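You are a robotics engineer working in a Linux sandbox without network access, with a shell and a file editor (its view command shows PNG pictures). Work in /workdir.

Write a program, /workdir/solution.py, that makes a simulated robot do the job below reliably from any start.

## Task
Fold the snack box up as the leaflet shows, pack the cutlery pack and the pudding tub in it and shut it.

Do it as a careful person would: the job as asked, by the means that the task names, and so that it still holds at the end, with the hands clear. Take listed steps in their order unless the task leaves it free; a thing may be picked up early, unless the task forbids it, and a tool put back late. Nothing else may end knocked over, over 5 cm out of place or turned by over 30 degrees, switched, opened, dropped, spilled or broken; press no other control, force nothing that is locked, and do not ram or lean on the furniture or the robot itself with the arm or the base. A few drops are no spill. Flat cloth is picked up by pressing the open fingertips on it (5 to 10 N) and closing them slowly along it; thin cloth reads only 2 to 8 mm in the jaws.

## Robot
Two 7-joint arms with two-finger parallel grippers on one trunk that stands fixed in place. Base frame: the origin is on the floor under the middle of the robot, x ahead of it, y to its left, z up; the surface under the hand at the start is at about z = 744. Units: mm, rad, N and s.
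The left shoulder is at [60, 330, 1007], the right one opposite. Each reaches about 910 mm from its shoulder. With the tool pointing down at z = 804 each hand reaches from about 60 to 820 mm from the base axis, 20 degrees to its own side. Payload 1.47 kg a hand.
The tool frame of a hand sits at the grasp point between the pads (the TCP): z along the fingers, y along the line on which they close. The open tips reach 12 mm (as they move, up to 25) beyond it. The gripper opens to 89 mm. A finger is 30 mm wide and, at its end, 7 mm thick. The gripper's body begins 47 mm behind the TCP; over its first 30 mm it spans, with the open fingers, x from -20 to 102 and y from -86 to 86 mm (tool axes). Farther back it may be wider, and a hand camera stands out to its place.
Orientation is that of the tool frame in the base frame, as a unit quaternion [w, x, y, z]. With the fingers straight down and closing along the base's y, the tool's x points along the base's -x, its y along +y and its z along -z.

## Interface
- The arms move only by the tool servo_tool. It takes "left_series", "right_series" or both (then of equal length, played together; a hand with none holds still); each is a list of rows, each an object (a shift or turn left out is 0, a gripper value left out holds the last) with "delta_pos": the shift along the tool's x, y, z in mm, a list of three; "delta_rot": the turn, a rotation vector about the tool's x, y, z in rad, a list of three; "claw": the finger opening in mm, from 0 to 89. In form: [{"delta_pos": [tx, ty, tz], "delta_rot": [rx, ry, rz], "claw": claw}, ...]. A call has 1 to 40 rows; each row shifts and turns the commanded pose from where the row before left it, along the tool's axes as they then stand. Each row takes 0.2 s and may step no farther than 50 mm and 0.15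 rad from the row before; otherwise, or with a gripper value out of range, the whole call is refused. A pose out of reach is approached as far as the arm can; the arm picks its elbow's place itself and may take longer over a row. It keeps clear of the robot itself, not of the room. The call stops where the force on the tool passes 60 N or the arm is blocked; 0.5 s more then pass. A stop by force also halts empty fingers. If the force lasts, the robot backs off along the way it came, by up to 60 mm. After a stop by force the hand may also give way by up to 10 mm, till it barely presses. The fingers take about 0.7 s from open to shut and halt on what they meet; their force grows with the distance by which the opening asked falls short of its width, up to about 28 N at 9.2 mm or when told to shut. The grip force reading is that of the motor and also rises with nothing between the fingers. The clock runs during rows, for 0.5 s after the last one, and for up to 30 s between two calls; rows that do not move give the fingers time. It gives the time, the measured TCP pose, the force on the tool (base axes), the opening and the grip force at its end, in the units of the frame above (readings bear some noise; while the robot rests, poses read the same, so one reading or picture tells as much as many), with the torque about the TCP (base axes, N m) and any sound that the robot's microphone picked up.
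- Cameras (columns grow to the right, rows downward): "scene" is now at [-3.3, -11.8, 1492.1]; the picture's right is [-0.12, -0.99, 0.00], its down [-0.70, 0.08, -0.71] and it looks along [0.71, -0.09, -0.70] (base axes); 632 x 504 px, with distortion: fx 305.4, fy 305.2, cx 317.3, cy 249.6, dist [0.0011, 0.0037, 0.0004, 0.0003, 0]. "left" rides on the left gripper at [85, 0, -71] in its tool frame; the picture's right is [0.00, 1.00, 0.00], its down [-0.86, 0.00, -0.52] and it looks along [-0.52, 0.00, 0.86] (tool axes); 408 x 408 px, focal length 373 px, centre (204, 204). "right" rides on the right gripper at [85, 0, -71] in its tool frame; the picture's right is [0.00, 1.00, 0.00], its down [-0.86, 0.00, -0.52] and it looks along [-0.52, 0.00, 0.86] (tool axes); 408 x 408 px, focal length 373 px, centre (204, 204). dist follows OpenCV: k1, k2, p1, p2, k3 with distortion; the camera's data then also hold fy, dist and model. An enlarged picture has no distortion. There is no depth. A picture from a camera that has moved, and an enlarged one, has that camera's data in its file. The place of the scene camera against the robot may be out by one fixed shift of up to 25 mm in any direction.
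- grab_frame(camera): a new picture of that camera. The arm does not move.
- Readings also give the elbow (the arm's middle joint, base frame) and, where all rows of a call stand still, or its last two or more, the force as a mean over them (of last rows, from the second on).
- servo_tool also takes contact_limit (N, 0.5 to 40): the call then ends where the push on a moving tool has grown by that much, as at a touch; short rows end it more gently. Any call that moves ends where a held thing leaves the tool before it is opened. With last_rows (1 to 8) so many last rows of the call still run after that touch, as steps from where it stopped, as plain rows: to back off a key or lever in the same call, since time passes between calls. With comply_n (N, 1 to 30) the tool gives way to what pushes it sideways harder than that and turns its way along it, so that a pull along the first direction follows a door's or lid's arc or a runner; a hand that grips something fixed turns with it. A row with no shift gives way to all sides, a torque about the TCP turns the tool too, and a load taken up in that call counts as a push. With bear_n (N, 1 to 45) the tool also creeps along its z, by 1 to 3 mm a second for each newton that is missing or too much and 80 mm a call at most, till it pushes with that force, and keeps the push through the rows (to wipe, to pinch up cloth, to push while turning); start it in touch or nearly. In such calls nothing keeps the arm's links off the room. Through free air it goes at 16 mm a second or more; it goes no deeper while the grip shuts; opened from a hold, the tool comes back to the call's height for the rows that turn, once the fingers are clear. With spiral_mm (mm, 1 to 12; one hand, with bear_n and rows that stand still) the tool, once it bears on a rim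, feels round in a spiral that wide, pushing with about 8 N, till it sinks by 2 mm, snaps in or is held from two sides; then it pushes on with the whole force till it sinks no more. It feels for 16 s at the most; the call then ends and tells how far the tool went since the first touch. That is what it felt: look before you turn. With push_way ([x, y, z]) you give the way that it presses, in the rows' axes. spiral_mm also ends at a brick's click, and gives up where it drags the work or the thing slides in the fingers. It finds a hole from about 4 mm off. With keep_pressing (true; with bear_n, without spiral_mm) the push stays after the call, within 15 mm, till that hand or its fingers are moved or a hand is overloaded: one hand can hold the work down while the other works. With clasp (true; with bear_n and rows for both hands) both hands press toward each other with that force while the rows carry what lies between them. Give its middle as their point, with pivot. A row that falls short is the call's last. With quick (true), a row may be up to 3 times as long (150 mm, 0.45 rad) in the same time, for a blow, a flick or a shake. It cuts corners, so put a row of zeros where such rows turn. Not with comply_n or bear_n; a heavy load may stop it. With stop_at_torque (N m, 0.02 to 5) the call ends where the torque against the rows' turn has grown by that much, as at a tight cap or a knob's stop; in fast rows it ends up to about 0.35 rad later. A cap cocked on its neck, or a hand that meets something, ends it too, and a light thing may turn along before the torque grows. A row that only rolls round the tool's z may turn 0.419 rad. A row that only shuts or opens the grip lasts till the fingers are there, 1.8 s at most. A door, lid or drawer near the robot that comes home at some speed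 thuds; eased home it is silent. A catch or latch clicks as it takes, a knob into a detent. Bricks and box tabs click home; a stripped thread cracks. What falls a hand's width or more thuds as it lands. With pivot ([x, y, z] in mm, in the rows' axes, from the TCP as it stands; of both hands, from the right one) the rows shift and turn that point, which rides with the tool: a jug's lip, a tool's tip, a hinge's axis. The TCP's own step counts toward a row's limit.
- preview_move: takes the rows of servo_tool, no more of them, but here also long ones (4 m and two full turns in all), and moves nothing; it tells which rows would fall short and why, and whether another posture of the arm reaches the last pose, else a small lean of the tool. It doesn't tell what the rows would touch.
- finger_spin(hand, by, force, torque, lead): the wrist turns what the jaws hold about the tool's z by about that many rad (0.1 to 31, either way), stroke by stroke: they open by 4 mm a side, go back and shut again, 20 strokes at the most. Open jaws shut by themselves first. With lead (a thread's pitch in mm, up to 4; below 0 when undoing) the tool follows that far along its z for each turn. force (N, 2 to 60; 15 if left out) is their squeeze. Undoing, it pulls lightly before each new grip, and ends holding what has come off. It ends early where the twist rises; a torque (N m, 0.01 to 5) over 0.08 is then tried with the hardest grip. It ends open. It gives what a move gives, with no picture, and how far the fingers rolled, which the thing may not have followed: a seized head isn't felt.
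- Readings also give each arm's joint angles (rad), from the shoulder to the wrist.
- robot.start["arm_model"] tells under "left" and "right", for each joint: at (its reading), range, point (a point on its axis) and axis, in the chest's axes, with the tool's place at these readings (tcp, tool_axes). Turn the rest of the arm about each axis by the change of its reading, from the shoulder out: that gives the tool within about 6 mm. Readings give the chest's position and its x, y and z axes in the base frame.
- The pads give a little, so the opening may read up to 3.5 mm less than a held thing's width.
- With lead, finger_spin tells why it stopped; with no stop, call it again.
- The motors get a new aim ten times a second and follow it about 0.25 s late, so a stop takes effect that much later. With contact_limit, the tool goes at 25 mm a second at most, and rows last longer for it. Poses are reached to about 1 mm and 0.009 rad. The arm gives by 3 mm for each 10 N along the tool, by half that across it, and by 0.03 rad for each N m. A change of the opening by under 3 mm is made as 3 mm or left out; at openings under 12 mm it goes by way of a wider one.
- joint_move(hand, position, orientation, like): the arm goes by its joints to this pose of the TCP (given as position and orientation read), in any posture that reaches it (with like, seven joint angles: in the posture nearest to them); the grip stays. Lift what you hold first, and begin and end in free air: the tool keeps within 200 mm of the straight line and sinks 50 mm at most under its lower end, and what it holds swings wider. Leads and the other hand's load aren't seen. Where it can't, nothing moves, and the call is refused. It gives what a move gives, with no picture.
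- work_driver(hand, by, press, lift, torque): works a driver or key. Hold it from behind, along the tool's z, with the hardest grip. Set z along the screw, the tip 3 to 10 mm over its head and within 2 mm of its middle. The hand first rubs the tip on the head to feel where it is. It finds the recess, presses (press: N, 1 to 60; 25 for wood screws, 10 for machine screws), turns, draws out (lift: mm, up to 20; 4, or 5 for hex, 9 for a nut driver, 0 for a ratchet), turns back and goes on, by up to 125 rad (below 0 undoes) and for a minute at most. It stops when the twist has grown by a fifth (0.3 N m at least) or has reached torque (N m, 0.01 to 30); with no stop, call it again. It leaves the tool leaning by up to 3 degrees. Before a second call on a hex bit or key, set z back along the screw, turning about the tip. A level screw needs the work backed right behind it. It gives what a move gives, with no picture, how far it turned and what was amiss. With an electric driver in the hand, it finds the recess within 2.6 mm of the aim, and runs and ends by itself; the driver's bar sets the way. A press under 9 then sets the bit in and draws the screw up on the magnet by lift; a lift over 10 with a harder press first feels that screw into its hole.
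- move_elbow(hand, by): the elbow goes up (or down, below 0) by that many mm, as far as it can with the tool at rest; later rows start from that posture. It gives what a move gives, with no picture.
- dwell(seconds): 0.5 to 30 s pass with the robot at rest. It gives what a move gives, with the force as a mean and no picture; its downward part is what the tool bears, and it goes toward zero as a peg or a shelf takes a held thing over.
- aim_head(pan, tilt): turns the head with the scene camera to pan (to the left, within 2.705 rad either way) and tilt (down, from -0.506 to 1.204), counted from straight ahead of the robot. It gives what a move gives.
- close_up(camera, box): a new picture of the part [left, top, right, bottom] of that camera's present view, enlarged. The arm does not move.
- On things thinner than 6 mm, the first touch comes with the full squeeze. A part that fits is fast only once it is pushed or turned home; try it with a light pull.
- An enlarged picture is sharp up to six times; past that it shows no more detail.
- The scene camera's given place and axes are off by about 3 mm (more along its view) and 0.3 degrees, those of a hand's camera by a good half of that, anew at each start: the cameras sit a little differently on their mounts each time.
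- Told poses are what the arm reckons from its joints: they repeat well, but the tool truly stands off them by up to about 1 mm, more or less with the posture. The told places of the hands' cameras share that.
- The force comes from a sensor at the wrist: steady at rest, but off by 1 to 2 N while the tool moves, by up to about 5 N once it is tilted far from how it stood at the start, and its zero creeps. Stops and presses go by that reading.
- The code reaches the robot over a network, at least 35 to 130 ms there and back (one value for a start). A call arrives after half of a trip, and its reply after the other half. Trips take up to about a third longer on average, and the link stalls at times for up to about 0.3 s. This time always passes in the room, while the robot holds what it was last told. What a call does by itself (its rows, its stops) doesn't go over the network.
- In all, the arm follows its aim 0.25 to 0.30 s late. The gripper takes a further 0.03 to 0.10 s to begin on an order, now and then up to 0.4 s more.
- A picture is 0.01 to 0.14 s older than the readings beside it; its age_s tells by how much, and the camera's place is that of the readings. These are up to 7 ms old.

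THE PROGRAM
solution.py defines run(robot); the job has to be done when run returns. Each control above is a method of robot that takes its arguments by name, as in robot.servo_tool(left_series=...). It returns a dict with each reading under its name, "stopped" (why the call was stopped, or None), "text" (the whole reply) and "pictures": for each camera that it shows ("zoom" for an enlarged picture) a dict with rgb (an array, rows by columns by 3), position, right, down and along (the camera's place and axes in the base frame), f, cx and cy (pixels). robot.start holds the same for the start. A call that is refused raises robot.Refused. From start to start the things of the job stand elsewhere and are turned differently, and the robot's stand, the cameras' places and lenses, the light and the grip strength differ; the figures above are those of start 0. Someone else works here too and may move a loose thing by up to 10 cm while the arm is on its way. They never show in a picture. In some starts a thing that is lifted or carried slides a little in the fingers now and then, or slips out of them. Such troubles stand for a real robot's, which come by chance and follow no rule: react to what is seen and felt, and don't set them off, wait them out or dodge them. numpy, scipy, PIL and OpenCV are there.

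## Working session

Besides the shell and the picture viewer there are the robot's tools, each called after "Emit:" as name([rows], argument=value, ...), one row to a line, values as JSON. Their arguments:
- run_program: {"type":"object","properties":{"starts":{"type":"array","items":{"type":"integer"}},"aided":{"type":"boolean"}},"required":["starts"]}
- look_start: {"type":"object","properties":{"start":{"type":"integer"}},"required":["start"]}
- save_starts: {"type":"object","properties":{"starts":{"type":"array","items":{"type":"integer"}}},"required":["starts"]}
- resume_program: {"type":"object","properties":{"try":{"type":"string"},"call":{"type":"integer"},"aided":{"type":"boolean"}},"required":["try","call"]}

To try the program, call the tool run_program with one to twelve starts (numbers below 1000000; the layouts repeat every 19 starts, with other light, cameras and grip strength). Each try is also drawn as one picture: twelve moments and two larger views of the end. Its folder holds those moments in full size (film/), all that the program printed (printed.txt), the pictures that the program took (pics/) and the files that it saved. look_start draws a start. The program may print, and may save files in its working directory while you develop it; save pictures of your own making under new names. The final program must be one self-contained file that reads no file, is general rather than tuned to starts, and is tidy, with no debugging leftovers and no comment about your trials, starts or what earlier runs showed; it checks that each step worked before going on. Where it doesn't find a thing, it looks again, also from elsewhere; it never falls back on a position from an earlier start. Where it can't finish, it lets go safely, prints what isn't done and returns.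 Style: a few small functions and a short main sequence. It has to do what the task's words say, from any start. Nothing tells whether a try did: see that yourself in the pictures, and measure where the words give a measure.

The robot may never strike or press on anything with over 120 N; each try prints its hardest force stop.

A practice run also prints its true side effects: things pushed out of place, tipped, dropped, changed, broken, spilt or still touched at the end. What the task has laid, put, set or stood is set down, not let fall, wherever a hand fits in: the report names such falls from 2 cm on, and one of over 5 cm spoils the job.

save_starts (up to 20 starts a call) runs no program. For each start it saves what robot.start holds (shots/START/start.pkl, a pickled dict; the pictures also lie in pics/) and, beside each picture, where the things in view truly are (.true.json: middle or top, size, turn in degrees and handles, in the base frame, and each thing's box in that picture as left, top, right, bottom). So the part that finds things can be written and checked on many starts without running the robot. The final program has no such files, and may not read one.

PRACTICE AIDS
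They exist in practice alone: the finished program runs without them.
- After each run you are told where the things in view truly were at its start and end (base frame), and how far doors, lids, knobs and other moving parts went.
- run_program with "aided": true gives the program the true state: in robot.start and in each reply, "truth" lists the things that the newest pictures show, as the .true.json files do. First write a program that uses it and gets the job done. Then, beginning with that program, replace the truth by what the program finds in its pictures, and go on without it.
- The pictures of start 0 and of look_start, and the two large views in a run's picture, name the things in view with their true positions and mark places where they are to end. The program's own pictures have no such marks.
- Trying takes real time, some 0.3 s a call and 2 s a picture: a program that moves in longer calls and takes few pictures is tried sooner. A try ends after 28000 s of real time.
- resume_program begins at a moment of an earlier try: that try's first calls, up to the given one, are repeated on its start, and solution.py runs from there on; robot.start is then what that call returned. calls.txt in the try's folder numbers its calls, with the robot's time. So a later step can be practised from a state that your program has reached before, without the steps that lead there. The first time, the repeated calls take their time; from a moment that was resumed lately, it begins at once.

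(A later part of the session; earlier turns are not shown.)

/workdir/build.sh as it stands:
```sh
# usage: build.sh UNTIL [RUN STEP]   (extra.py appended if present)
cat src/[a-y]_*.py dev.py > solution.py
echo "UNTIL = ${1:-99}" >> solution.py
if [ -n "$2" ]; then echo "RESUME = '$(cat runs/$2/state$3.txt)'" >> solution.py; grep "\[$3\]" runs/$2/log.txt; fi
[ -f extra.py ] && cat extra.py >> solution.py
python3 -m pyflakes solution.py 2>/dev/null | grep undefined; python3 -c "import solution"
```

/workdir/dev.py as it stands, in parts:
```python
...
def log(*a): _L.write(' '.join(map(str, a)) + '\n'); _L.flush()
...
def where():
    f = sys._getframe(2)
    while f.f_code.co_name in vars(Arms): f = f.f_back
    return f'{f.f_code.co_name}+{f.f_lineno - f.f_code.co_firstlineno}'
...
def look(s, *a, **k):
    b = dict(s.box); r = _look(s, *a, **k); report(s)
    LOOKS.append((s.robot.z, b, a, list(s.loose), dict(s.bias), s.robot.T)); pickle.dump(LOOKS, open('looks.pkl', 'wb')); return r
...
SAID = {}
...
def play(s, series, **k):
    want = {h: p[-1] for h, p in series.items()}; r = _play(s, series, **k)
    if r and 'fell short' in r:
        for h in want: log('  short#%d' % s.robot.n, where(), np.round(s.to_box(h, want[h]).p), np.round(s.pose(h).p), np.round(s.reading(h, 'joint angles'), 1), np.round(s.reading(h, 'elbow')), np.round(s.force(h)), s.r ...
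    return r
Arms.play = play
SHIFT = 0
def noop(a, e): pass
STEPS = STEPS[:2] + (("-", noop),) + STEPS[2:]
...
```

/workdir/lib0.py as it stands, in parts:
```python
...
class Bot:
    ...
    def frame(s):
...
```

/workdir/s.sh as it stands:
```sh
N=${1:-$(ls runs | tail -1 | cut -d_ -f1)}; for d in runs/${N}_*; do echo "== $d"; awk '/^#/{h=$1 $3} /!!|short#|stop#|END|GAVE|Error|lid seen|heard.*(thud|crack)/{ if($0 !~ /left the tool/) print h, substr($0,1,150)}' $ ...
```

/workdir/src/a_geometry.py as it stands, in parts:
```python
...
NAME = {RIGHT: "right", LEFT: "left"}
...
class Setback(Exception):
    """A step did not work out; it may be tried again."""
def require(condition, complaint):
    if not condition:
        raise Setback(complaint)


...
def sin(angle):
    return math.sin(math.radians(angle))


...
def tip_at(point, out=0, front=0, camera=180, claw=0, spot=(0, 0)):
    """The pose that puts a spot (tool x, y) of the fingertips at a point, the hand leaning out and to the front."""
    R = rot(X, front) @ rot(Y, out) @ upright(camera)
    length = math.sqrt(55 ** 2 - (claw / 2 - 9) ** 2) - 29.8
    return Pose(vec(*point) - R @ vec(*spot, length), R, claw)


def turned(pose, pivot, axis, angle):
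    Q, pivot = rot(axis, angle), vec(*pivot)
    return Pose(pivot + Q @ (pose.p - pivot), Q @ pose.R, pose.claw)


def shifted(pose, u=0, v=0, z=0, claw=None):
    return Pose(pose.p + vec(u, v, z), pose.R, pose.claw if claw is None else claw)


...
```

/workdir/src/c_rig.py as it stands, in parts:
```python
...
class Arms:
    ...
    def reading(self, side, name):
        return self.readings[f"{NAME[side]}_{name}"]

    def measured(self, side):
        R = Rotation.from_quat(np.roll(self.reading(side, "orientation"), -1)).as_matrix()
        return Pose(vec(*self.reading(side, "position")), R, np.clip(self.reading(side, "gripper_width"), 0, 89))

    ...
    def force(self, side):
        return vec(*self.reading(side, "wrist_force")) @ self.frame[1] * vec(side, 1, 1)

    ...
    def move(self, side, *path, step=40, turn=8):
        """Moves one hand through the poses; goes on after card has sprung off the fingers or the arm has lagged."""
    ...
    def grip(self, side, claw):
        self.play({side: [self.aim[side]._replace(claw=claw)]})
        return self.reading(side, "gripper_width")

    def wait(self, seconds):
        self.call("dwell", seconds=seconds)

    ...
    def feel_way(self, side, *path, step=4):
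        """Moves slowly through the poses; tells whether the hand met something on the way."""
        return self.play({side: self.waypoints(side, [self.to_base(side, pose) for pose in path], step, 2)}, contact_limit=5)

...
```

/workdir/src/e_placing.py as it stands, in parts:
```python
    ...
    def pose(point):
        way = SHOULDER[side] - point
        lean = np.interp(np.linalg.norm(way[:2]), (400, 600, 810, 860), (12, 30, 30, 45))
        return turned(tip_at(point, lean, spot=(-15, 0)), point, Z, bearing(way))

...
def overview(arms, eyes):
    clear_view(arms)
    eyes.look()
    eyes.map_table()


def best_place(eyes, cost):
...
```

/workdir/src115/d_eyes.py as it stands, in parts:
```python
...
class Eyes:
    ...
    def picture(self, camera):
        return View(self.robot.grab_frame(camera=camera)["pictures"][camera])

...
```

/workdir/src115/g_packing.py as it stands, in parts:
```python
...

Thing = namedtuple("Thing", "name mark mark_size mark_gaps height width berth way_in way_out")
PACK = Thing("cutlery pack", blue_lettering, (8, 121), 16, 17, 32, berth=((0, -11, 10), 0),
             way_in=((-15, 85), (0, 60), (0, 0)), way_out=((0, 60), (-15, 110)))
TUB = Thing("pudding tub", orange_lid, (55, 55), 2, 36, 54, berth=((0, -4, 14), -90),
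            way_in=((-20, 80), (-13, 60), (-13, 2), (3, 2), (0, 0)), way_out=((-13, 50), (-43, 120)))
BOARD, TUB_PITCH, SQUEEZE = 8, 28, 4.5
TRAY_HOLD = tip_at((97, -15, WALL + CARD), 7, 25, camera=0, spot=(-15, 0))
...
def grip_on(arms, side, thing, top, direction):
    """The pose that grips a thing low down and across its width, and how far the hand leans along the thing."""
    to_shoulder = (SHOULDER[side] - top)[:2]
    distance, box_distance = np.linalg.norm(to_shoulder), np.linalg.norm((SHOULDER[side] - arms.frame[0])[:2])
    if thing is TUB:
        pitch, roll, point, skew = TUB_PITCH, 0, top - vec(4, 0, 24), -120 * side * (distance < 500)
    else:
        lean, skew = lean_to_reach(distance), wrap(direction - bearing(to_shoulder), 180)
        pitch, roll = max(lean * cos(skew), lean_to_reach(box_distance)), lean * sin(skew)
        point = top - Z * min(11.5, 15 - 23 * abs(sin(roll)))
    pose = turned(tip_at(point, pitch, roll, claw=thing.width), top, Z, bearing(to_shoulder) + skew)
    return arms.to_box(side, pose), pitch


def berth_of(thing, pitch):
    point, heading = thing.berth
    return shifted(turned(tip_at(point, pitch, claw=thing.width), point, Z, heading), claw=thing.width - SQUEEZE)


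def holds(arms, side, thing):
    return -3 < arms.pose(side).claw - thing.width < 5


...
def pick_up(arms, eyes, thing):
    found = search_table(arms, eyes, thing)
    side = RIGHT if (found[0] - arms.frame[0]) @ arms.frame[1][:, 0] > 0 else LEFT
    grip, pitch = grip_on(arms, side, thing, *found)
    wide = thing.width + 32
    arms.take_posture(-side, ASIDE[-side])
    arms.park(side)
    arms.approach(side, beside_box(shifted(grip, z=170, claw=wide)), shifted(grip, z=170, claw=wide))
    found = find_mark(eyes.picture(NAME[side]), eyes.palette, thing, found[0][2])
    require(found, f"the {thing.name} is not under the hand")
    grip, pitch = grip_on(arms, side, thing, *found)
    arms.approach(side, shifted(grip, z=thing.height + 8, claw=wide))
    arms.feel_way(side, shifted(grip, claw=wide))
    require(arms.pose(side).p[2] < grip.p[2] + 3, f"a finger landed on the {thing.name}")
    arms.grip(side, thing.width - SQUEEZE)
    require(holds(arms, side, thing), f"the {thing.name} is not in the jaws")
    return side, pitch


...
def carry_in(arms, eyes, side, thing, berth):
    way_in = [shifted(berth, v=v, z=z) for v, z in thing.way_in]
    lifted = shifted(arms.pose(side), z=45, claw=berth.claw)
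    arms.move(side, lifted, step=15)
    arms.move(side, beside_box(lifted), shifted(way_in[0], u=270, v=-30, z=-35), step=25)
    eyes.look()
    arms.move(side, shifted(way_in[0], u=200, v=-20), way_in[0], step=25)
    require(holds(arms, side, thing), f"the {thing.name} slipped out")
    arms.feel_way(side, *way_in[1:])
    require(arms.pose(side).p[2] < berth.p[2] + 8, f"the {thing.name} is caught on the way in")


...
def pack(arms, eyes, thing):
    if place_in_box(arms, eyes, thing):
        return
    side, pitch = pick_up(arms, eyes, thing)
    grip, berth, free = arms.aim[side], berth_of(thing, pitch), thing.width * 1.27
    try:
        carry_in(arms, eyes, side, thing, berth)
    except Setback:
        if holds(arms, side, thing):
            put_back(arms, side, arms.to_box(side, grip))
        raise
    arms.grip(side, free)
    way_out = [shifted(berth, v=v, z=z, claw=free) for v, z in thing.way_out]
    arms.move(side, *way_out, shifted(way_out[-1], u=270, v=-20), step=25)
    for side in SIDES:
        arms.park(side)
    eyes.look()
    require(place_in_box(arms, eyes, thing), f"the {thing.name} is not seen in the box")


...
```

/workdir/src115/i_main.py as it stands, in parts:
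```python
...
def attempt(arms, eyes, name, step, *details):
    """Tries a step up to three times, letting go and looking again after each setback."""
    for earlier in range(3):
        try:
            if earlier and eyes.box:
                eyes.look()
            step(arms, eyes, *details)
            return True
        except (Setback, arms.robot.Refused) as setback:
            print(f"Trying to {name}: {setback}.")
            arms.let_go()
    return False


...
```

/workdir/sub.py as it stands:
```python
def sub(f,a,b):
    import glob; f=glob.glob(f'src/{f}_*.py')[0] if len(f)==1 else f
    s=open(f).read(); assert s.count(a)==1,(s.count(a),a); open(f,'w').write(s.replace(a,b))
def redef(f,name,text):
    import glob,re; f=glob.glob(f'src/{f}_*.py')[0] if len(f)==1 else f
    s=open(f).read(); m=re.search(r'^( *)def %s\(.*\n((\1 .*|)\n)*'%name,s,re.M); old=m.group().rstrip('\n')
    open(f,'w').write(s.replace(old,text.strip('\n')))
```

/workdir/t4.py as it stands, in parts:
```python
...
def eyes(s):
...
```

```bash
cd /workdir; rm extra.py; python - <<'E'
from sub import *
sub('g','''height width berth way_in''','''height width squeeze berth way_in''')
sub('g','''17, 32, berth=((0, -11, 10), 0),
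             way_in=((-15, 85), (0, 60)''','''17, 32, 0.6, berth=((0, -11, 10), 0),
             way_in=((-15, 95), (0, 65)''')
sub('g','''36, 54, berth=((0, -4, 14), -90),
            way_in=((-20, 80), (-13, 60), (-13, 2), (3, 2), (0, 0))''','''36, 54, 1.2, berth=((0, -4, 14), -90),
            way_in=((-20, 105), (-12, 80), (-12, 13), (-5, 2), (3, 2), (0, 0))''')
sub('g','BOARD, TUB_PITCH, SQUEEZE = 8, 28, 4.5','BOARD, TUB_PITCH = 8, 28')
sub('g','min(11.5, 15 - 23 * abs(sin(roll)))','min(11.5, 15 - 20 * abs(sin(roll)) - 12 * sin(pitch))')
sub('g','''    return shifted(turned(tip_at(point, pitch, claw=thing.width), point, Z, heading), claw=thing.width - SQUEEZE)''','''    return turned(tip_at(point, pitch, claw=thing.width), point, Z, heading)''')
redef('g','holds','''
def squeeze(arms, side):
    """The grip force, as a mean of three readings."""
    forces = []
    for _ in range(3):
        arms.wait(0.5)
        forces.append(arms.reading(side, "grasp_force"))
    return np.mean(forces)


def grip_lightly(arms, side, thing):
    """Shuts the jaws a little farther each time, until they just bear on a thing that a firm grip would crush."""
    for claw in thing.width + np.arange(3, -4, -0.2):
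        arms.play({side: [shifted(arms.aim[side], claw=opening) for opening in (claw + 4, claw)]})
        if arms.reading(side, "grasp_force") > 0.2 and squeeze(arms, side) > thing.squeeze:
            return
    raise Setback(f"the {thing.name} is not in the jaws")
''')
sub('g','''    arms.feel_way(side, shifted(grip, claw=wide))
    require(arms.pose(side).p[2] < grip.p[2] + 3, f"a finger landed on the {thing.name}")
    arms.grip(side, thing.width - SQUEEZE)
    require(holds(arms, side, thing), f"the {thing.name} is not in the jaws")
''','''    if arms.feel_way(side, shifted(grip, claw=wide)):
        require(arms.pose(side).p[2] < grip.p[2] + 4, f"a finger landed on the {thing.name}")
        arms.move(side, shifted(arms.pose(side), z=3, claw=wide))
    grip_lightly(arms, side, thing)
''')
sub('g','''    eyes.look()
    arms.move(side, shifted(way_in[0], u=200, v=-20), way_in[0], step=25)
    require(holds(arms, side, thing), f"the {thing.name} slipped out")
''','''    eyes.look()
    require(squeeze(arms, side) > 0.2, f"the {thing.name} slipped out")
    arms.move(side, shifted(way_in[0], u=200, v=-20), way_in[0], step=20)
''')
sub('g','shifted(way_in[0], u=270, v=-30, z=-35), step=25)','shifted(berth, u=270, v=-50, z=45), step=20)')
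sub('g','''    grip, berth, free = arms.aim[side], berth_of(thing, pitch), thing.width * 1.27
''','''    grip, free = arms.aim[side], thing.width * 1.27
    berth = shifted(berth_of(thing, pitch), claw=grip.claw)
''')
sub('g','if holds(arms, side, thing):','if squeeze(arms, side) > 0.2:')
sub('i','up to three times','up to five times')
sub('i','for earlier in range(3)','for earlier in range(5)')
sub('dev.py','''SHIFT = 0
''','''_gl = grip_lightly
def grip_lightly(a, side, t):
    _gl(a, side, t); log('  grip %.1f>%.1f' % (a.aim[side].claw, a.pose(side).claw), np.round(SAID.pop('sq', [])[-5:], 1), 'Fz %.2f' % a.force(side)[2]); SAID['t'] = t
_sq = squeeze
def squeeze(a, side):
    r = _sq(a, side); SAID.setdefault('sq', []).append(r)
    if 'grip_l' not in where():
        o = '  squeeze %.2f Fz %.2f' % (r, a.force(side)[2])
        if a.robot.T:
            CUR[1].picture(NAME[side]); T = a.robot.T.get(SAID['t'].name); p = a.measured(side)
            if T: o += ' at %s' % np.round((T['centre'] - p.p) @ a.frame[1])
        log(o)
    return r
SHIFT = 0
''')
E
sh build.sh
```

```text
(no output)
```

Emit:
run_program(starts=[39,42,63,67,36,52], aided=true)

```text
start 39: the program ran to its end; ended at 438 s after 227 calls; force stops 0; side effects: none; picture: runs/122_start39/film.png
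truly, at the start (base frame, mm): snack box middle [440.0, -171.0, 742.0], turned -68.0 degrees; cutlery pack middle [669.0, 250.0, 757.0], turned -121.0 degrees; snack box inside top [443.0, -169.0, 743.0], turned -68.0 degrees; pudding tub middle [679.0, 113.0, 767.0], turned 151.0 degrees; snack box front wall middle [357.0, -204.0, 742.0], turned to 0.0 degrees (shut 90.0, open 0.0); snack box back wall middle [523.0, -138.0, 742.0], turned to -0.0 degrees (shut 90.0, open 0.0); snack box right outer wall middle [488.0, -294.0, 742.0], turned to -0.0 degrees (shut 90.0, open 0.0); snack box right front ear middle [404.0, -319.0, 742.0], turned to -0.0 degrees (shut 90.0, open 0.0); snack box left outer wall middle [391.0, -48.0, 742.0], turned to -0.0 degrees (shut 90.0, open 0.0); snack box left front ear middle [312.0, -88.0, 742.0], turned to -0.0 degrees (shut 90.0, open 0.0); snack box right back ear middle [567.0, -254.0, 742.0], turned to 0.0 degrees (shut 90.0, open 0.0); snack box right wall top middle [501.0, -324.0, 742.0], turned to -0.0 degrees (shut 90.0, open 0.0); snack box left back ear middle [475.0, -23.0, 742.0], turned to 0.0 degrees (shut 90.0, open 0.0); snack box left wall top middle [379.0, -17.0, 742.0], turned to -0.0 degrees (shut 90.0, open 0.0); snack box right inner wall middle [513.0, -355.0, 742.0], turned to 0.0 degrees (shut 90.0, open 0.0); snack box lid middle [605.0, -105.0, 742.0], turned to -0.0 degrees (shut 90.0, open 0.0)
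truly, at the end (base frame, mm): snack box middle [317.0, -116.0, 742.0], turned -137.0 degrees; cutlery pack middle [669.0, 250.0, 757.0], turned -121.0 degrees; snack box inside top [319.0, -119.0, 743.0], turned -137.0 degrees; pudding tub middle [679.0, 113.0, 767.0], turned 151.0 degrees; snack box tuck flap middle [424.0, -230.0, 922.0], turned to -0.2 degrees (shut 90.0, open 0.0); snack box right lid wing middle [312.0, -280.0, 849.0], turned to 1.4 degrees (shut 90.0, open 0.0); snack box lid middle [396.0, -200.0, 847.0], turned to 0.0 degrees (shut 90.0, open 0.0); snack box left lid wing middle [480.0, -121.0, 848.0], turned to 0.5 degrees (shut 90.0, open 0.0); snack box left inner wall middle [461.0, 20.0, 742.0], turned to 0.2 degrees (shut 90.0, open 0.0); snack box right back ear middle [273.0, -250.0, 771.0], turned to 13.1 degrees (shut 90.0, open 0.0); snack box back wall middle [367.0, -170.0, 769.0], turned to 61.6 degrees (shut 90.0, open 0.0); snack box left front ear middle [362.0, 17.0, 771.0], turned to -0.9 degrees (shut 90.0, open 0.0); snack box left wall top middle [437.0, -3.0, 742.0], turned to -0.2 degrees (shut 90.0, open 0.0); snack box left outer wall middle [413.0, -26.0, 742.0], turned to 0.3 degrees (shut 90.0, open 0.0); snack box left back ear middle [457.0, -84.0, 768.0], turned to -1.3 degrees (shut 90.0, open 0.0); white kitchen board middle [687.0, 200.0, 745.0], turned 151.0 degrees
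truly, parts that move: snack box front wall turns from 90 (shut) to 0 (open) degrees: 0 at the start, 0 to 140.9 on the way, 77 at the end; snack box back wall turns from 90 (shut) to 0 (open) degrees: -0 at the start, -0 to 87.6 on the way, 61.6 at the end; snack box right outer wall turns from 90 (shut) to 0 (open) degrees: -0 at the start, -1.9 to 0.7 on the way, -0.3 at the end; snack box right front ear turns from 90 (shut) to 0 (open) degrees: -0 at the start, -6.2 to -0 on the way, -1.1 at the end; snack box left outer wall turns from 90 (shut) to 0 (open) degrees: -0 at the start, -0.6 to 1.7 on the way, 0.3 at the end; snack box left front ear turns from 90 (shut) to 0 (open) degrees: -0 at the start, -6.2 to -0 on the way, -0.9 at the end; snack box right back ear turns from 90 (shut) to 0 (open) degrees: 0 at the start, 0 to 20.8 on the way, 13.1 at the end; snack box right wall top turns from 90 (shut) to 0 (open) degrees: -0 at the start, -0 to 1.3 on the way, 0.5 at the end
Trying to raise the back wall: the back wall sank down again.
Trying to raise the back wall: the back wall sank down again.
Trying to raise the back wall: the right hand fell short.
Trying to raise the back wall: the right hand fell short.
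Trying to raise the back wall: the right hand fell short.

start 42: the program ran to its end; ended at 344 s after 197 calls; force stops 0; side effects: none; picture: runs/122_start42/film.png
truly, at the start (base frame, mm): snack box middle [521.0, -176.0, 735.0], turned -95.0 degrees; cutlery pack middle [557.0, 112.0, 750.0], turned -25.0 degrees; snack box inside top [525.0, -177.0, 736.0], turned -95.0 degrees; pudding tub middle [692.0, 136.0, 760.0], turned -113.0 degrees; snack box right wall top middle [505.0, -341.0, 735.0], turned to 0.0 degrees (shut 90.0, open 0.0); snack box right outer wall middle [508.0, -308.0, 735.0], turned to -0.0 degrees (shut 90.0, open 0.0); snack box right inner wall middle [502.0, -373.0, 735.0], turned to 0.0 degrees (shut 90.0, open 0.0); snack box right back ear middle [596.0, -308.0, 735.0], turned to 0.0 degrees (shut 90.0, open 0.0); snack box right front ear middle [421.0, -292.0, 735.0], turned to -0.0 degrees (shut 90.0, open 0.0); white kitchen board middle [605.0, 135.0, 738.0], turned -113.0 degrees; snack box left inner wall middle [539.0, 21.0, 735.0], turned to 0.0 degrees (shut 90.0, open 0.0); snack box right lid wing middle [688.0, -309.0, 735.0], turned to 0.0 degrees (shut 90.0, open 0.0); snack box back wall middle [610.0, -185.0, 735.0], turned to -0.0 degrees (shut 90.0, open 0.0); snack box left wall top middle [536.0, -12.0, 735.0], turned to 0.0 degrees (shut 90.0, open 0.0); snack box left front ear middle [445.0, -44.0, 735.0], turned to -0.0 degrees (shut 90.0, open 0.0); snack box front wall middle [432.0, -168.0, 735.0], turned to 0.0 degrees (shut 90.0, open 0.0)
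truly, at the end (base frame, mm): snack box middle [363.0, -111.0, 735.0], turned -125.0 degrees; cutlery pack middle [554.0, 109.0, 750.0], turned -25.0 degrees; snack box inside top [367.0, -113.0, 736.0], turned -125.0 degrees; pudding tub middle [688.0, 134.0, 760.0], turned -112.0 degrees; snack box right lid wing middle [445.0, -308.0, 735.0], turned to 0.3 degrees (shut 90.0, open 0.0); white kitchen board middle [601.0, 131.0, 738.0], turned -112.0 degrees; snack box right back ear middle [365.0, -263.0, 735.0], turned to 0.2 degrees (shut 90.0, open 0.0); snack box left inner wall middle [476.0, 52.0, 736.0], turned to -0.0 degrees (shut 90.0, open 0.0); snack box left wall top middle [458.0, 25.0, 736.0], turned to -0.0 degrees (shut 90.0, open 0.0); snack box lid middle [509.0, -212.0, 736.0], turned to -0.1 degrees (shut 90.0, open 0.0); snack box left front ear middle [369.0, 37.0, 755.0], turned to 0.0 degrees (shut 90.0, open 0.0); snack box right wall top middle [269.0, -247.0, 734.0], turned to 0.0 degrees (shut 90.0, open 0.0); snack box left outer wall middle [439.0, -3.0, 736.0], turned to 0.0 degrees (shut 90.0, open 0.0); snack box right outer wall middle [288.0, -219.0, 734.0], turned to 0.0 degrees (shut 90.0, open 0.0); snack box right inner wall middle [250.0, -274.0, 734.0], turned to -0.0 degrees (shut 90.0, open 0.0); snack box back wall middle [437.0, -162.0, 736.0], turned to -0.8 degrees (shut 90.0, open 0.0)
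truly, parts that move: snack box right wall top turns from 90 (shut) to 0 (open) degrees: 0 at the start, 0 to 0 on the way, 0 at the end; snack box right outer wall turns from 90 (shut) to 0 (open) degrees: -0 at the start, -0 to -0 on the way, 0 at the end; snack box right inner wall turns from 90 (shut) to 0 (open) degrees: 0 at the start, 0 to 0 on the way, -0 at the end; snack box right back ear turns from 90 (shut) to 0 (open) degrees: 0 at the start, 0 to 0.2 on the way, 0.2 at the end; snack box right front ear turns from 90 (shut) to 0 (open) degrees: -0 at the start, -0 to -0 on the way, 0 at the end; snack box left inner wall turns from 90 (shut) to 0 (open) degrees: 0 at the start, 0 to 0 on the way, -0 at the end; snack box right lid wing turns from 90 (shut) to 0 (open) degrees: 0 at the start, 0 to 0.3 on the way, 0.3 at the end; snack box back wall turns from 90 (shut) to 0 (open) degrees: -0 at the start, -0.8 to -0 on the way, -0.8 at the end
Trying to slide the blank within easy reach: the front wall is not in the jaws.
Trying to slide the blank within easy reach: the front wall is not in the jaws.
Trying to slide the blank within easy reach: the front wall is not in the jaws.
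Trying to slide the blank within easy reach: the front wall is not in the jaws.
Trying to slide the blank within easy reach: the front wall is not in the jaws.

start 63: the program ran to its end; ended at 1065 s after 529 calls; force stops 0; side effects: none; picture: runs/122_start63/film.png
truly, at the start (base frame, mm): snack box middle [428.0, -80.0, 743.0], turned -77.0 degrees; cutlery pack middle [473.0, 196.0, 760.0], turned 89.0 degrees; snack box inside top [432.0, -79.0, 744.0], turned -77.0 degrees; pudding tub middle [396.0, 310.0, 768.0], turned 1.0 degrees; white kitchen board middle [432.0, 230.0, 747.0], turned 1.0 degrees; snack box right outer wall middle [457.0, -209.0, 743.0], turned to 0.0 degrees (shut 90.0, open 0.0); snack box right wall top middle [465.0, -242.0, 743.0], turned to -0.0 degrees (shut 90.0, open 0.0); snack box right front ear middle [370.0, -221.0, 743.0], turned to -0.0 degrees (shut 90.0, open 0.0); snack box right back ear middle [541.0, -182.0, 743.0], turned to 0.0 degrees (shut 90.0, open 0.0); snack box front wall middle [341.0, -100.0, 743.0], turned to -0.0 degrees (shut 90.0, open 0.0); snack box right inner wall middle [472.0, -274.0, 743.0], turned to -0.0 degrees (shut 90.0, open 0.0); snack box back wall middle [516.0, -61.0, 743.0], turned to 0.0 degrees (shut 90.0, open 0.0); snack box right lid wing middle [629.0, -154.0, 743.0], turned to 0.0 degrees (shut 90.0, open 0.0); snack box lid middle [602.0, -41.0, 743.0], turned to -0.0 degrees (shut 90.0, open 0.0); snack box left outer wall middle [399.0, 48.0, 743.0], turned to 0.0 degrees (shut 90.0, open 0.0); snack box left front ear middle [315.0, 22.0, 743.0], turned to -0.0 degrees (shut 90.0, open 0.0)
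truly, at the end (base frame, mm): snack box middle [512.0, -191.0, 743.0], turned -100.0 degrees; cutlery pack middle [551.0, -194.0, 752.0], turned 81.0 degrees; pudding tub middle [510.0, -188.0, 762.0], turned -103.0 degrees; snack box right wall top middle [496.0, -288.0, 805.0], turned to 88.5 degrees (shut 90.0, open 0.0); snack box left wall top middle [529.0, -93.0, 805.0], turned to 89.0 degrees (shut 90.0, open 0.0); white kitchen board middle [416.0, 232.0, 746.0], turned 19.0 degrees; snack box right outer wall middle [496.0, -290.0, 774.0], turned to 89.6 degrees (shut 90.0, open 0.0); snack box left outer wall middle [529.0, -91.0, 774.0], turned to 89.6 degrees (shut 90.0, open 0.0); snack box right inner wall middle [496.0, -285.0, 774.0], turned to 90.9 degrees (shut 90.0, open 0.0); snack box left inner wall middle [528.0, -96.0, 774.0], turned to 90.8 degrees (shut 90.0, open 0.0); snack box right lid wing middle [497.0, -280.0, 779.0], turned to 95.2 degrees (shut 90.0, open 0.0); snack box left lid wing middle [527.0, -102.0, 779.0], turned to 95.4 degrees (shut 90.0, open 0.0); snack box lid middle [513.0, -191.0, 803.0], turned to 91.2 degrees (shut 90.0, open 0.0); leaflet middle [837.0, 23.0, 874.0], turned -78.0 degrees; snack box front wall middle [454.0, -181.0, 773.0], turned to 89.4 degrees (shut 90.0, open 0.0); snack box tuck flap middle [456.0, -181.0, 773.0], turned to 88.3 degrees (shut 90.0, open 0.0)
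truly, parts that move: snack box right outer wall turns from 90 (shut) to 0 (open) degrees: 0 at the start, -0.1 to 90.7 on the way, 89.6 at the end; snack box right wall top turns from 90 (shut) to 0 (open) degrees: -0 at the start, -0 to 103.3 on the way, 88.5 at the end; snack box right front ear turns from 90 (shut) to 0 (open) degrees: -0 at the start, -19.8 to 162.3 on the way, 90 at the end; snack box right back ear turns from 90 (shut) to 0 (open) degrees: 0 at the start, -1.3 to 157.3 on the way, 90 at the end; snack box front wall turns from 90 (shut) to 0 (open) degrees: -0 at the start, -0 to 146.4 on the way, 89.4 at the end; snack box right inner wall turns from 90 (shut) to 0 (open) degrees: -0 at the start, -0 to 107.1 on the way, 90.9 at the end; snack box back wall turns from 90 (shut) to 0 (open) degrees: 0 at the start, 0 to 92.6 on the way, 90.8 at the end; snack box right lid wing turns from 90 (shut) to 0 (open) degrees: 0 at the start, 0 to 160.2 on the way, 95.2 at the end

start 67: the program ran to its end; ended at 1048 s after 489 calls; force stops 0; side effects: none; picture: runs/122_start67/film.png
truly, at the start (base frame, mm): snack box middle [490.0, -201.0, 739.0], turned -92.0 degrees; cutlery pack middle [656.0, 57.0, 755.0], turned 11.0 degrees; snack box inside top [494.0, -201.0, 740.0], turned -92.0 degrees; pudding tub middle [751.0, 156.0, 764.0], turned -77.0 degrees; snack box right outer wall middle [484.0, -333.0, 739.0], turned to -0.0 degrees (shut 90.0, open 0.0); snack box right wall top middle [483.0, -366.0, 739.0], turned to -0.0 degrees (shut 90.0, open 0.0); snack box right front ear middle [397.0, -321.0, 739.0], turned to -0.0 degrees (shut 90.0, open 0.0); snack box left inner wall middle [498.0,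 -3.0, 739.0], turned to 0.0 degrees (shut 90.0, open 0.0); white kitchen board middle [681.0, 104.0, 742.0], turned -77.0 degrees; snack box right inner wall middle [481.0, -399.0, 739.0], turned to 0.0 degrees (shut 90.0, open 0.0); snack box right back ear middle [572.0, -329.0, 739.0], turned to 0.0 degrees (shut 90.0, open 0.0); snack box front wall middle [401.0, -197.0, 739.0], turned to 0.0 degrees (shut 90.0, open 0.0); snack box left wall top middle [497.0, -36.0, 739.0], turned to 0.0 degrees (shut 90.0, open 0.0); snack box back wall middle [579.0, -205.0, 739.0], turned to -0.0 degrees (shut 90.0, open 0.0); snack box left outer wall middle [496.0, -69.0, 739.0], turned to -0.0 degrees (shut 90.0, open 0.0); snack box right lid wing middle [664.0, -324.0, 739.0], turned to 0.0 degrees (shut 90.0, open 0.0)
truly, at the end (base frame, mm): snack box middle [468.0, -175.0, 739.0], turned -92.0 degrees; cutlery pack middle [503.0, -175.0, 749.0], turned -89.0 degrees; pudding tub middle [451.0, -175.0, 758.0], turned -65.0 degrees; snack box right wall top middle [464.0, -274.0, 801.0], turned to 88.9 degrees (shut 90.0, open 0.0); snack box left wall top middle [471.0, -77.0, 801.0], turned to 88.5 degrees (shut 90.0, open 0.0); snack box right outer wall middle [464.0, -276.0, 770.0], turned to 89.6 degrees (shut 90.0, open 0.0); snack box left outer wall middle [471.0, -74.0, 770.0], turned to 89.6 degrees (shut 90.0, open 0.0); snack box right inner wall middle [464.0, -271.0, 771.0], turned to 90.5 degrees (shut 90.0, open 0.0); snack box right lid wing middle [464.0, -266.0, 776.0], turned to 95.2 degrees (shut 90.0, open 0.0); snack box left lid wing middle [470.0, -85.0, 776.0], turned to 95.2 degrees (shut 90.0, open 0.0); white kitchen board middle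 [681.0, 104.0, 742.0], turned -77.0 degrees; snack box lid middle [468.0, -175.0, 799.0], turned to 91.0 degrees (shut 90.0, open 0.0); snack box front wall middle [409.0, -173.0, 770.0], turned to 89.4 degrees (shut 90.0, open 0.0); snack box tuck flap middle [411.0, -173.0, 769.0], turned to 88.6 degrees (shut 90.0, open 0.0); snack box back wall middle [526.0, -177.0, 770.0], turned to 91.0 degrees (shut 90.0, open 0.0)
truly, parts that move: snack box right outer wall turns from 90 (shut) to 0 (open) degrees: -0 at the start, -0 to 90.6 on the way, 89.6 at the end; snack box right wall top turns from 90 (shut) to 0 (open) degrees: -0 at the start, -0 to 103.8 on the way, 88.9 at the end; snack box right front ear turns from 90 (shut) to 0 (open) degrees: -0 at the start, -9.1 to 159 on the way, 89.5 at the end; snack box left inner wall turns from 90 (shut) to 0 (open) degrees: 0 at the start, -0.3 to 107.3 on the way, 90.8 at the end; snack box right inner wall turns from 90 (shut) to 0 (open) degrees: 0 at the start, 0 to 107.1 on the way, 90.5 at the end; snack box right back ear turns from 90 (shut) to 0 (open) degrees: 0 at the start, -1.3 to 154.5 on the way, 89.5 at the end; snack box front wall turns from 90 (shut) to 0 (open) degrees: 0 at the start, 0 to 142.4 on the way, 89.4 at the end; snack box left wall top turns from 90 (shut) to 0 (open) degrees: 0 at the start, -0.3 to 103.1 on the way, 88.5 at the end

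start 36: the program ran to its end; ended at 1248 s after 597 calls; force stops 0; side effects: none; picture: runs/122_start36/film.png
truly, at the start (base frame, mm): snack box middle [595.0, -288.0, 747.0], turned -127.0 degrees; cutlery pack middle [758.0, 41.0, 762.0], turned 59.0 degrees; snack box inside top [598.0, -291.0, 748.0], turned -127.0 degrees; pudding tub middle [747.0, 178.0, 772.0], turned -29.0 degrees; snack box front wall middle [523.0, -235.0, 747.0], turned to 0.0 degrees (shut 90.0, open 0.0); snack box right front ear middle [450.0, -335.0, 747.0], turned to -0.0 degrees (shut 90.0, open 0.0); snack box right outer wall middle [516.0, -394.0, 747.0], turned to -0.0 degrees (shut 90.0, open 0.0); snack box left front ear middle [598.0, -136.0, 747.0], turned to -0.0 degrees (shut 90.0, open 0.0); snack box right wall top middle [496.0, -421.0, 747.0], turned to 0.0 degrees (shut 90.0, open 0.0); snack box right inner wall middle [476.0, -447.0, 747.0], turned to 0.0 degrees (shut 90.0, open 0.0); white kitchen board middle [739.0, 91.0, 750.0], turned -29.0 degrees; snack box left outer wall middle [673.0, -182.0, 747.0], turned to -0.0 degrees (shut 90.0, open 0.0); snack box right back ear middle [591.0, -440.0, 747.0], turned to 0.0 degrees (shut 90.0, open 0.0); snack box back wall middle [666.0, -342.0, 747.0], turned to -0.0 degrees (shut 90.0, open 0.0); snack box left wall top middle [693.0, -156.0, 747.0], turned to 0.0 degrees (shut 90.0, open 0.0); snack box left inner wall middle [713.0, -129.0, 747.0], turned to 0.0 degrees (shut 90.0, open 0.0)
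truly, at the end (base frame, mm): snack box middle [555.0, -261.0, 747.0], turned -94.0 degrees; cutlery pack middle [591.0, -267.0, 756.0], turned -93.0 degrees; pudding tub middle [549.0, -260.0, 766.0], turned -15.0 degrees; snack box left wall top middle [562.0, -163.0, 809.0], turned to 88.6 degrees (shut 90.0, open 0.0); snack box right wall top middle [547.0, -360.0, 809.0], turned to 88.4 degrees (shut 90.0, open 0.0); snack box left outer wall middle [562.0, -161.0, 778.0], turned to 89.6 degrees (shut 90.0, open 0.0); snack box right outer wall middle [547.0, -362.0, 778.0], turned to 89.6 degrees (shut 90.0, open 0.0); snack box left lid wing middle [561.0, -171.0, 783.0], turned to 95.6 degrees (shut 90.0, open 0.0); snack box right inner wall middle [548.0, -357.0, 778.0], turned to 91.0 degrees (shut 90.0, open 0.0); snack box right lid wing middle [547.0, -352.0, 783.0], turned to 95.2 degrees (shut 90.0, open 0.0); white kitchen board middle [742.0, 94.0, 750.0], turned -28.0 degrees; snack box lid middle [555.0, -261.0, 807.0], turned to 91.0 degrees (shut 90.0, open 0.0); snack box front wall middle [496.0, -257.0, 777.0], turned to 89.4 degrees (shut 90.0, open 0.0); snack box tuck flap middle [498.0, -257.0, 777.0], turned to 88.6 degrees (shut 90.0, open 0.0); snack box back wall middle [613.0, -266.0, 778.0], turned to 91.0 degrees (shut 90.0, open 0.0)
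truly, parts that move: snack box front wall turns from 90 (shut) to 0 (open) degrees: 0 at the start, 0 to 145 on the way, 89.4 at the end; snack box right front ear turns from 90 (shut) to 0 (open) degrees: -0 at the start, -14.4 to 160.6 on the way, 89.5 at the end; snack box right outer wall turns from 90 (shut) to 0 (open) degrees: -0 at the start, -0 to 90.6 on the way, 89.6 at the end; snack box left front ear turns from 90 (shut) to 0 (open) degrees: -0 at the start, -14.4 to 160.7 on the way, 89.6 at the end; snack box right wall top turns from 90 (shut) to 0 (open) degrees: 0 at the start, 0 to 103 on the way, 88.4 at the end; snack box right inner wall turns from 90 (shut) to 0 (open) degrees: 0 at the start, 0 to 105.4 on the way, 91 at the end; snack box left outer wall turns from 90 (shut) to 0 (open) degrees: -0 at the start, -0.5 to 90.5 on the way, 89.6 at the end; snack box right back ear turns from 90 (shut) to 0 (open) degrees: 0 at the start, -1.3 to 155.9 on the way, 89.5 at the end
Trying to pack the cutlery pack: the cutlery pack slipped out.
Trying to pack the pudding tub: the pudding tub is not in the jaws.

start 52: the program ran to its end; ended at 1079 s after 484 calls; force stops 0; side effects: none; picture: runs/122_start52/film.png
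truly, at the start (base frame, mm): snack box middle [593.0, -206.0, 749.0], turned -66.0 degrees; cutlery pack middle [722.0, 286.0, 764.0], turned 115.0 degrees; snack box inside top [597.0, -204.0, 750.0], turned -66.0 degrees; pudding tub middle [603.0, 354.0, 774.0], turned 27.0 degrees; snack box left front ear middle [462.0, -128.0, 749.0], turned to -0.0 degrees (shut 90.0, open 0.0); snack box front wall middle [511.0, -242.0, 749.0], turned to 0.0 degrees (shut 90.0, open 0.0); snack box left outer wall middle [539.0, -85.0, 749.0], turned to -0.0 degrees (shut 90.0, open 0.0); snack box left wall top middle [525.0, -55.0, 749.0], turned to 0.0 degrees (shut 90.0, open 0.0); snack box left inner wall middle [512.0, -25.0, 749.0], turned to 0.0 degrees (shut 90.0, open 0.0); snack box left back ear middle [622.0, -56.0, 749.0], turned to 0.0 degrees (shut 90.0, open 0.0); snack box right front ear middle [564.0, -355.0, 749.0], turned to -0.0 degrees (shut 90.0, open 0.0); snack box back wall middle [675.0, -169.0, 749.0], turned to -0.0 degrees (shut 90.0, open 0.0); white kitchen board middle [671.0, 299.0, 752.0], turned 27.0 degrees; snack box right outer wall middle [647.0, -326.0, 749.0], turned to -0.0 degrees (shut 90.0, open 0.0); snack box right wall top middle [661.0, -356.0, 749.0], turned to -0.0 degrees (shut 90.0, open 0.0); snack box left lid wing middle [709.0, -26.0, 749.0], turned to 0.0 degrees (shut 90.0, open 0.0)
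truly, at the end (base frame, mm): snack box middle [557.0, -163.0, 749.0], turned -99.0 degrees; cutlery pack middle [593.0, -166.0, 758.0], turned 83.0 degrees; pudding tub middle [549.0, -161.0, 768.0], turned 15.0 degrees; snack box right wall top middle [541.0, -260.0, 811.0], turned to 88.3 degrees (shut 90.0, open 0.0); snack box left wall top middle [572.0, -65.0, 811.0], turned to 88.6 degrees (shut 90.0, open 0.0); snack box right outer wall middle [541.0, -262.0, 780.0], turned to 89.6 degrees (shut 90.0, open 0.0); snack box left outer wall middle [573.0, -63.0, 780.0], turned to 89.6 degrees (shut 90.0, open 0.0); snack box right inner wall middle [542.0, -257.0, 781.0], turned to 91.0 degrees (shut 90.0, open 0.0); snack box right lid wing middle [542.0, -251.0, 786.0], turned to 96.0 degrees (shut 90.0, open 0.0); snack box left inner wall middle [572.0, -68.0, 781.0], turned to 90.7 degrees (shut 90.0, open 0.0); snack box left lid wing middle [571.0, -73.0, 786.0], turned to 95.3 degrees (shut 90.0, open 0.0); white kitchen board middle [671.0, 299.0, 752.0], turned 27.0 degrees; snack box lid middle [557.0, -163.0, 809.0], turned to 91.1 degrees (shut 90.0, open 0.0); snack box front wall middle [499.0, -153.0, 780.0], turned to 89.4 degrees (shut 90.0, open 0.0); snack box tuck flap middle [501.0, -154.0, 779.0], turned to 88.4 degrees (shut 90.0, open 0.0); snack box back wall middle [614.0, -172.0, 780.0], turned to 90.9 degrees (shut 90.0, open 0.0)
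truly, parts that move: snack box left front ear turns from 90 (shut) to 0 (open) degrees: -0 at the start, -10.4 to 159.6 on the way, 89.6 at the end; snack box front wall turns from 90 (shut) to 0 (open) degrees: 0 at the start, 0 to 143 on the way, 89.4 at the end; snack box left outer wall turns from 90 (shut) to 0 (open) degrees: -0 at the start, -0.9 to 90.5 on the way, 89.6 at the end; snack box left wall top turns from 90 (shut) to 0 (open) degrees: 0 at the start, -0.4 to 103.4 on the way, 88.6 at the end; snack box left inner wall turns from 90 (shut) to 0 (open) degrees: 0 at the start, -0.2 to 106.5 on the way, 90.7 at the end; snack box left back ear turns from 90 (shut) to 0 (open) degrees: 0 at the start, -10.8 to 153.9 on the way, 89.5 at the end; snack box right front ear turns from 90 (shut) to 0 (open) degrees: -0 at the start, -10.4 to 158.3 on the way, 89.8 at the end; snack box back wall turns from 90 (shut) to 0 (open) degrees: -0 at the start, -0 to 94.1 on the way, 90.9 at the end
```

```bash
cd /workdir; sh s.sh; for d in runs/122_*; do echo $d; grep -E "grip |squeeze|in box \[" $d/log.txt; done
```

```text
== runs/122_start36
#293[12] !! the cutlery pack slipped out.
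#388[14] !! the pudding tub is not in the jaws.
#551[18]   lid seen 90 91.0
#551[18] END #597 t=1248
== runs/122_start39
#107[6] !! the back wall sank down again.
#107[6] !! the back wall sank down again.
#107[6]   short#173 fold_back_wall+13 [  95. -102.   87.] [ 95. -14. 168.] [ 0.1 -0.6 -0.2  3.1  1.7  0.9 -2.9] [ -53. -352. 1281.] [-1.  1.  2.] t: 348.2
#107[6] !! the right hand fell short.
#107[6]   short#175 attempt+10 [160. -26. 194.] [ 96. -14. 168.] [ 0.1 -0.6 -0.2  3.1  1.7  0.9 -2.9] [ -53. -352. 1281.] [-0.  1.  0.] t: 349.9
#107[6]   short#176 attempt+10 [160. -26. 194.] [ 96. -14. 168.] [ 0.1 -0.6 -0.2  3.1  1.7  0.9 -2.9] [ -53. -352. 1281.] [-0.  1.  0.] t: 350.7
#107[6]   short#177 attempt+10 [160. -26. 194.] [ 96. -14. 168.] [ 0.1 -0.6 -0.2  3.1  1.7  0.9 -2.9] [ -53. -352. 1281.] [-0.  0.  0.] t: 351.5
#107[6]   short#193 fold_back_wall+9 [140. 145. 180.] [186. 161. 202.] [ 0.1 -2.  -1.8  3.2 -1.1  1.2 -0.1] [-195. -399.  870.] [-0.  0.  0.] t: 381.8
#107[6]   short#197 fold_back_wall+13 [  95. -102.   87.] [ 95. 101. 178.] [ 0.6 -1.8 -2.1  3.2 -1.6  0.7 -0.3] [-150. -526.  929.] [5. 3. 9.] t: 387.3
#107[6] !! the right hand fell short.
#107[6]   short#199 attempt+10 [159. 108. 205.] [ 96. 102. 178.] [ 0.5 -1.8 -2.1  3.2 -1.6  0.8 -0.3] [-153. -512.  905.] [-1.  0.  0.] t: 389.5
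#107[6]   short#200 attempt+10 [159. 108. 205.] [ 98. 104. 178.] [ 0.5 -1.9 -2.1  3.2 -1.6  0.8 -0.3] [-155. -500.  891.] [-1.  0.  0.] t: 390.3
#107[6]   short#201 attempt+10 [159. 108. 205.] [100. 105. 180.] [ 0.4 -2.  -2.2  3.2 -1.6  0.9 -0.3] [-157. -482.  871.] [-0.  0.  0.] t: 391.1
#107[6]   short#204 attempt+10 [103. 192. 224.] [100. 105. 179.] [ 0.4 -2.  -2.2  3.2 -1.6  0.9 -0.3] [-156. -483.  871.] [-0.  0.  1.] t: 396.4
#107[6]   short#217 lift_lid+2 [121.   8. 113.] [125. 134. 112.] [-0.2 -2.  -2.3  3.2 -1.5  1.4 -0.9] [-199. -318.  861.] [-0.  0.  1.] t: 421.4
#107[6] !! the right hand fell short.
#107[6]   short#219 attempt+10 [183. 134. 152.] [126. 133. 112.] [-0.2 -2.  -2.2  3.2 -1.5  1.4 -0.9] [-199. -318.  861.] [-0.  0.  0.] t: 423.2
#107[6]   short#220 attempt+10 [183. 134. 152.] [126. 133. 112.] [-0.2 -2.  -2.2  3.2 -1.5  1.4 -0.9] [-199. -318.  861.] [-0.  0.  1.] t: 424.0
#107[6]   short#221 attempt+10 [183. 134. 152.] [126. 133. 112.] [-0.2 -2.  -2.2  3.2 -1.5  1.4 -0.9] [-199. -318.  861.] [-1. -0.  0.] t: 424.8
#107[6]   short#224 attempt+10 [ 59. 196. 224.] [125. 133. 114.] [-0.2 -2.  -2.2  3.2 -1.5  1.4 -0.8] [-197. -318.  858.] [-0.  0.  1.] t: 429.6
#107[6] GAVE UP
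== runs/122_start42
#67[4] !! the front wall is not in the jaws.
#67[4] !! the front wall is not in the jaws.
#67[4] !! the front wall is not in the jaws.
#67[4] !! the front wall is not in the jaws.
#67[4] !! the front wall is not in the jaws.
#67[4] GAVE UP
== runs/122_start52
#438[18]   lid seen 102.0 91.1
#438[18] END #484 t=1079
== runs/122_start63
#484[18]   lid seen 90 91.2
#484[18] END #529 t=1065
== runs/122_start67
#445[18]   lid seen 90 91.0
#445[18] END #489 t=1048
runs/122_start36
  grip 34.0>34.4 [0.8] Fz -0.60
  squeeze 0.07 Fz -0.80 at [-48. 238. -62.]
  squeeze 0.07 Fz -0.60 at [-48. 238. -62.]
  grip 34.0>34.4 [0.1 0.1 1.4] Fz -0.90
  squeeze 1.43 Fz -1.20 at [ 10.   0. -27.]
  in box [  4. -10.] [ 3. -9. 10.] 1
  in box [ 3. 33.] [ 3. 35. 10.] 2
  grip 53.6>54.4 [0.5 0.3 0.6 1.  1.9] Fz -0.90
  squeeze 1.87 Fz -1.80 at [ -0.   8. -13.]
  in box [ -2. -10.] [-2. -6. 20.] 80
runs/122_start39
runs/122_start42
runs/122_start52
  grip 31.8>31.9 [1.] Fz 0.50
  squeeze 0.83 Fz 0.50 at [ -0.  -1. -23.]
  in box [  1. -12.] [  0. -11.   9.] 0
  in box [-1. 35.] [-1. 35.  9.] 3
  grip 54.6>54.9 [0.8 0.5 0.7 1.3] Fz 1.00
  squeeze 1.10 Fz -0.10 at [ -1.   6. -14.]
  in box [ -0. -12.] [-1. -9. 19.] -65
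runs/122_start63
  grip 31.6>31.7 [0.9] Fz -0.10
  squeeze 1.23 Fz -0.20 at [ -0.  -0. -21.]
  in box [ -0. -11.] [-0. -9. 10.] 0
  in box [-1. 33.] [-2. 34. 10.] 2
  grip 55.0>55.0 [1.2 0.  1.5] Fz 0.50
  squeeze 1.60 Fz -0.60 at [ -0.   8. -15.]
  in box [-1. -6.] [-1. -2. 20.] -4
runs/122_start67
  grip 31.8>31.5 [0.9] Fz 0.30
  squeeze 1.47 Fz -0.30 at [ -0.  -0. -23.]
  in box [ -0. -12.] [ -1. -12.  11.] 0
  in box [-0. 35.] [-1. 35. 11.] 2
  grip 53.8>53.9 [0.8 0.4 0.9 0.7 1.3] Fz 1.10
  squeeze 1.30 Fz 0.10 at [  0.   5. -17.]
  in box [ -0. -18.] [  0. -16.  20.] 27
```

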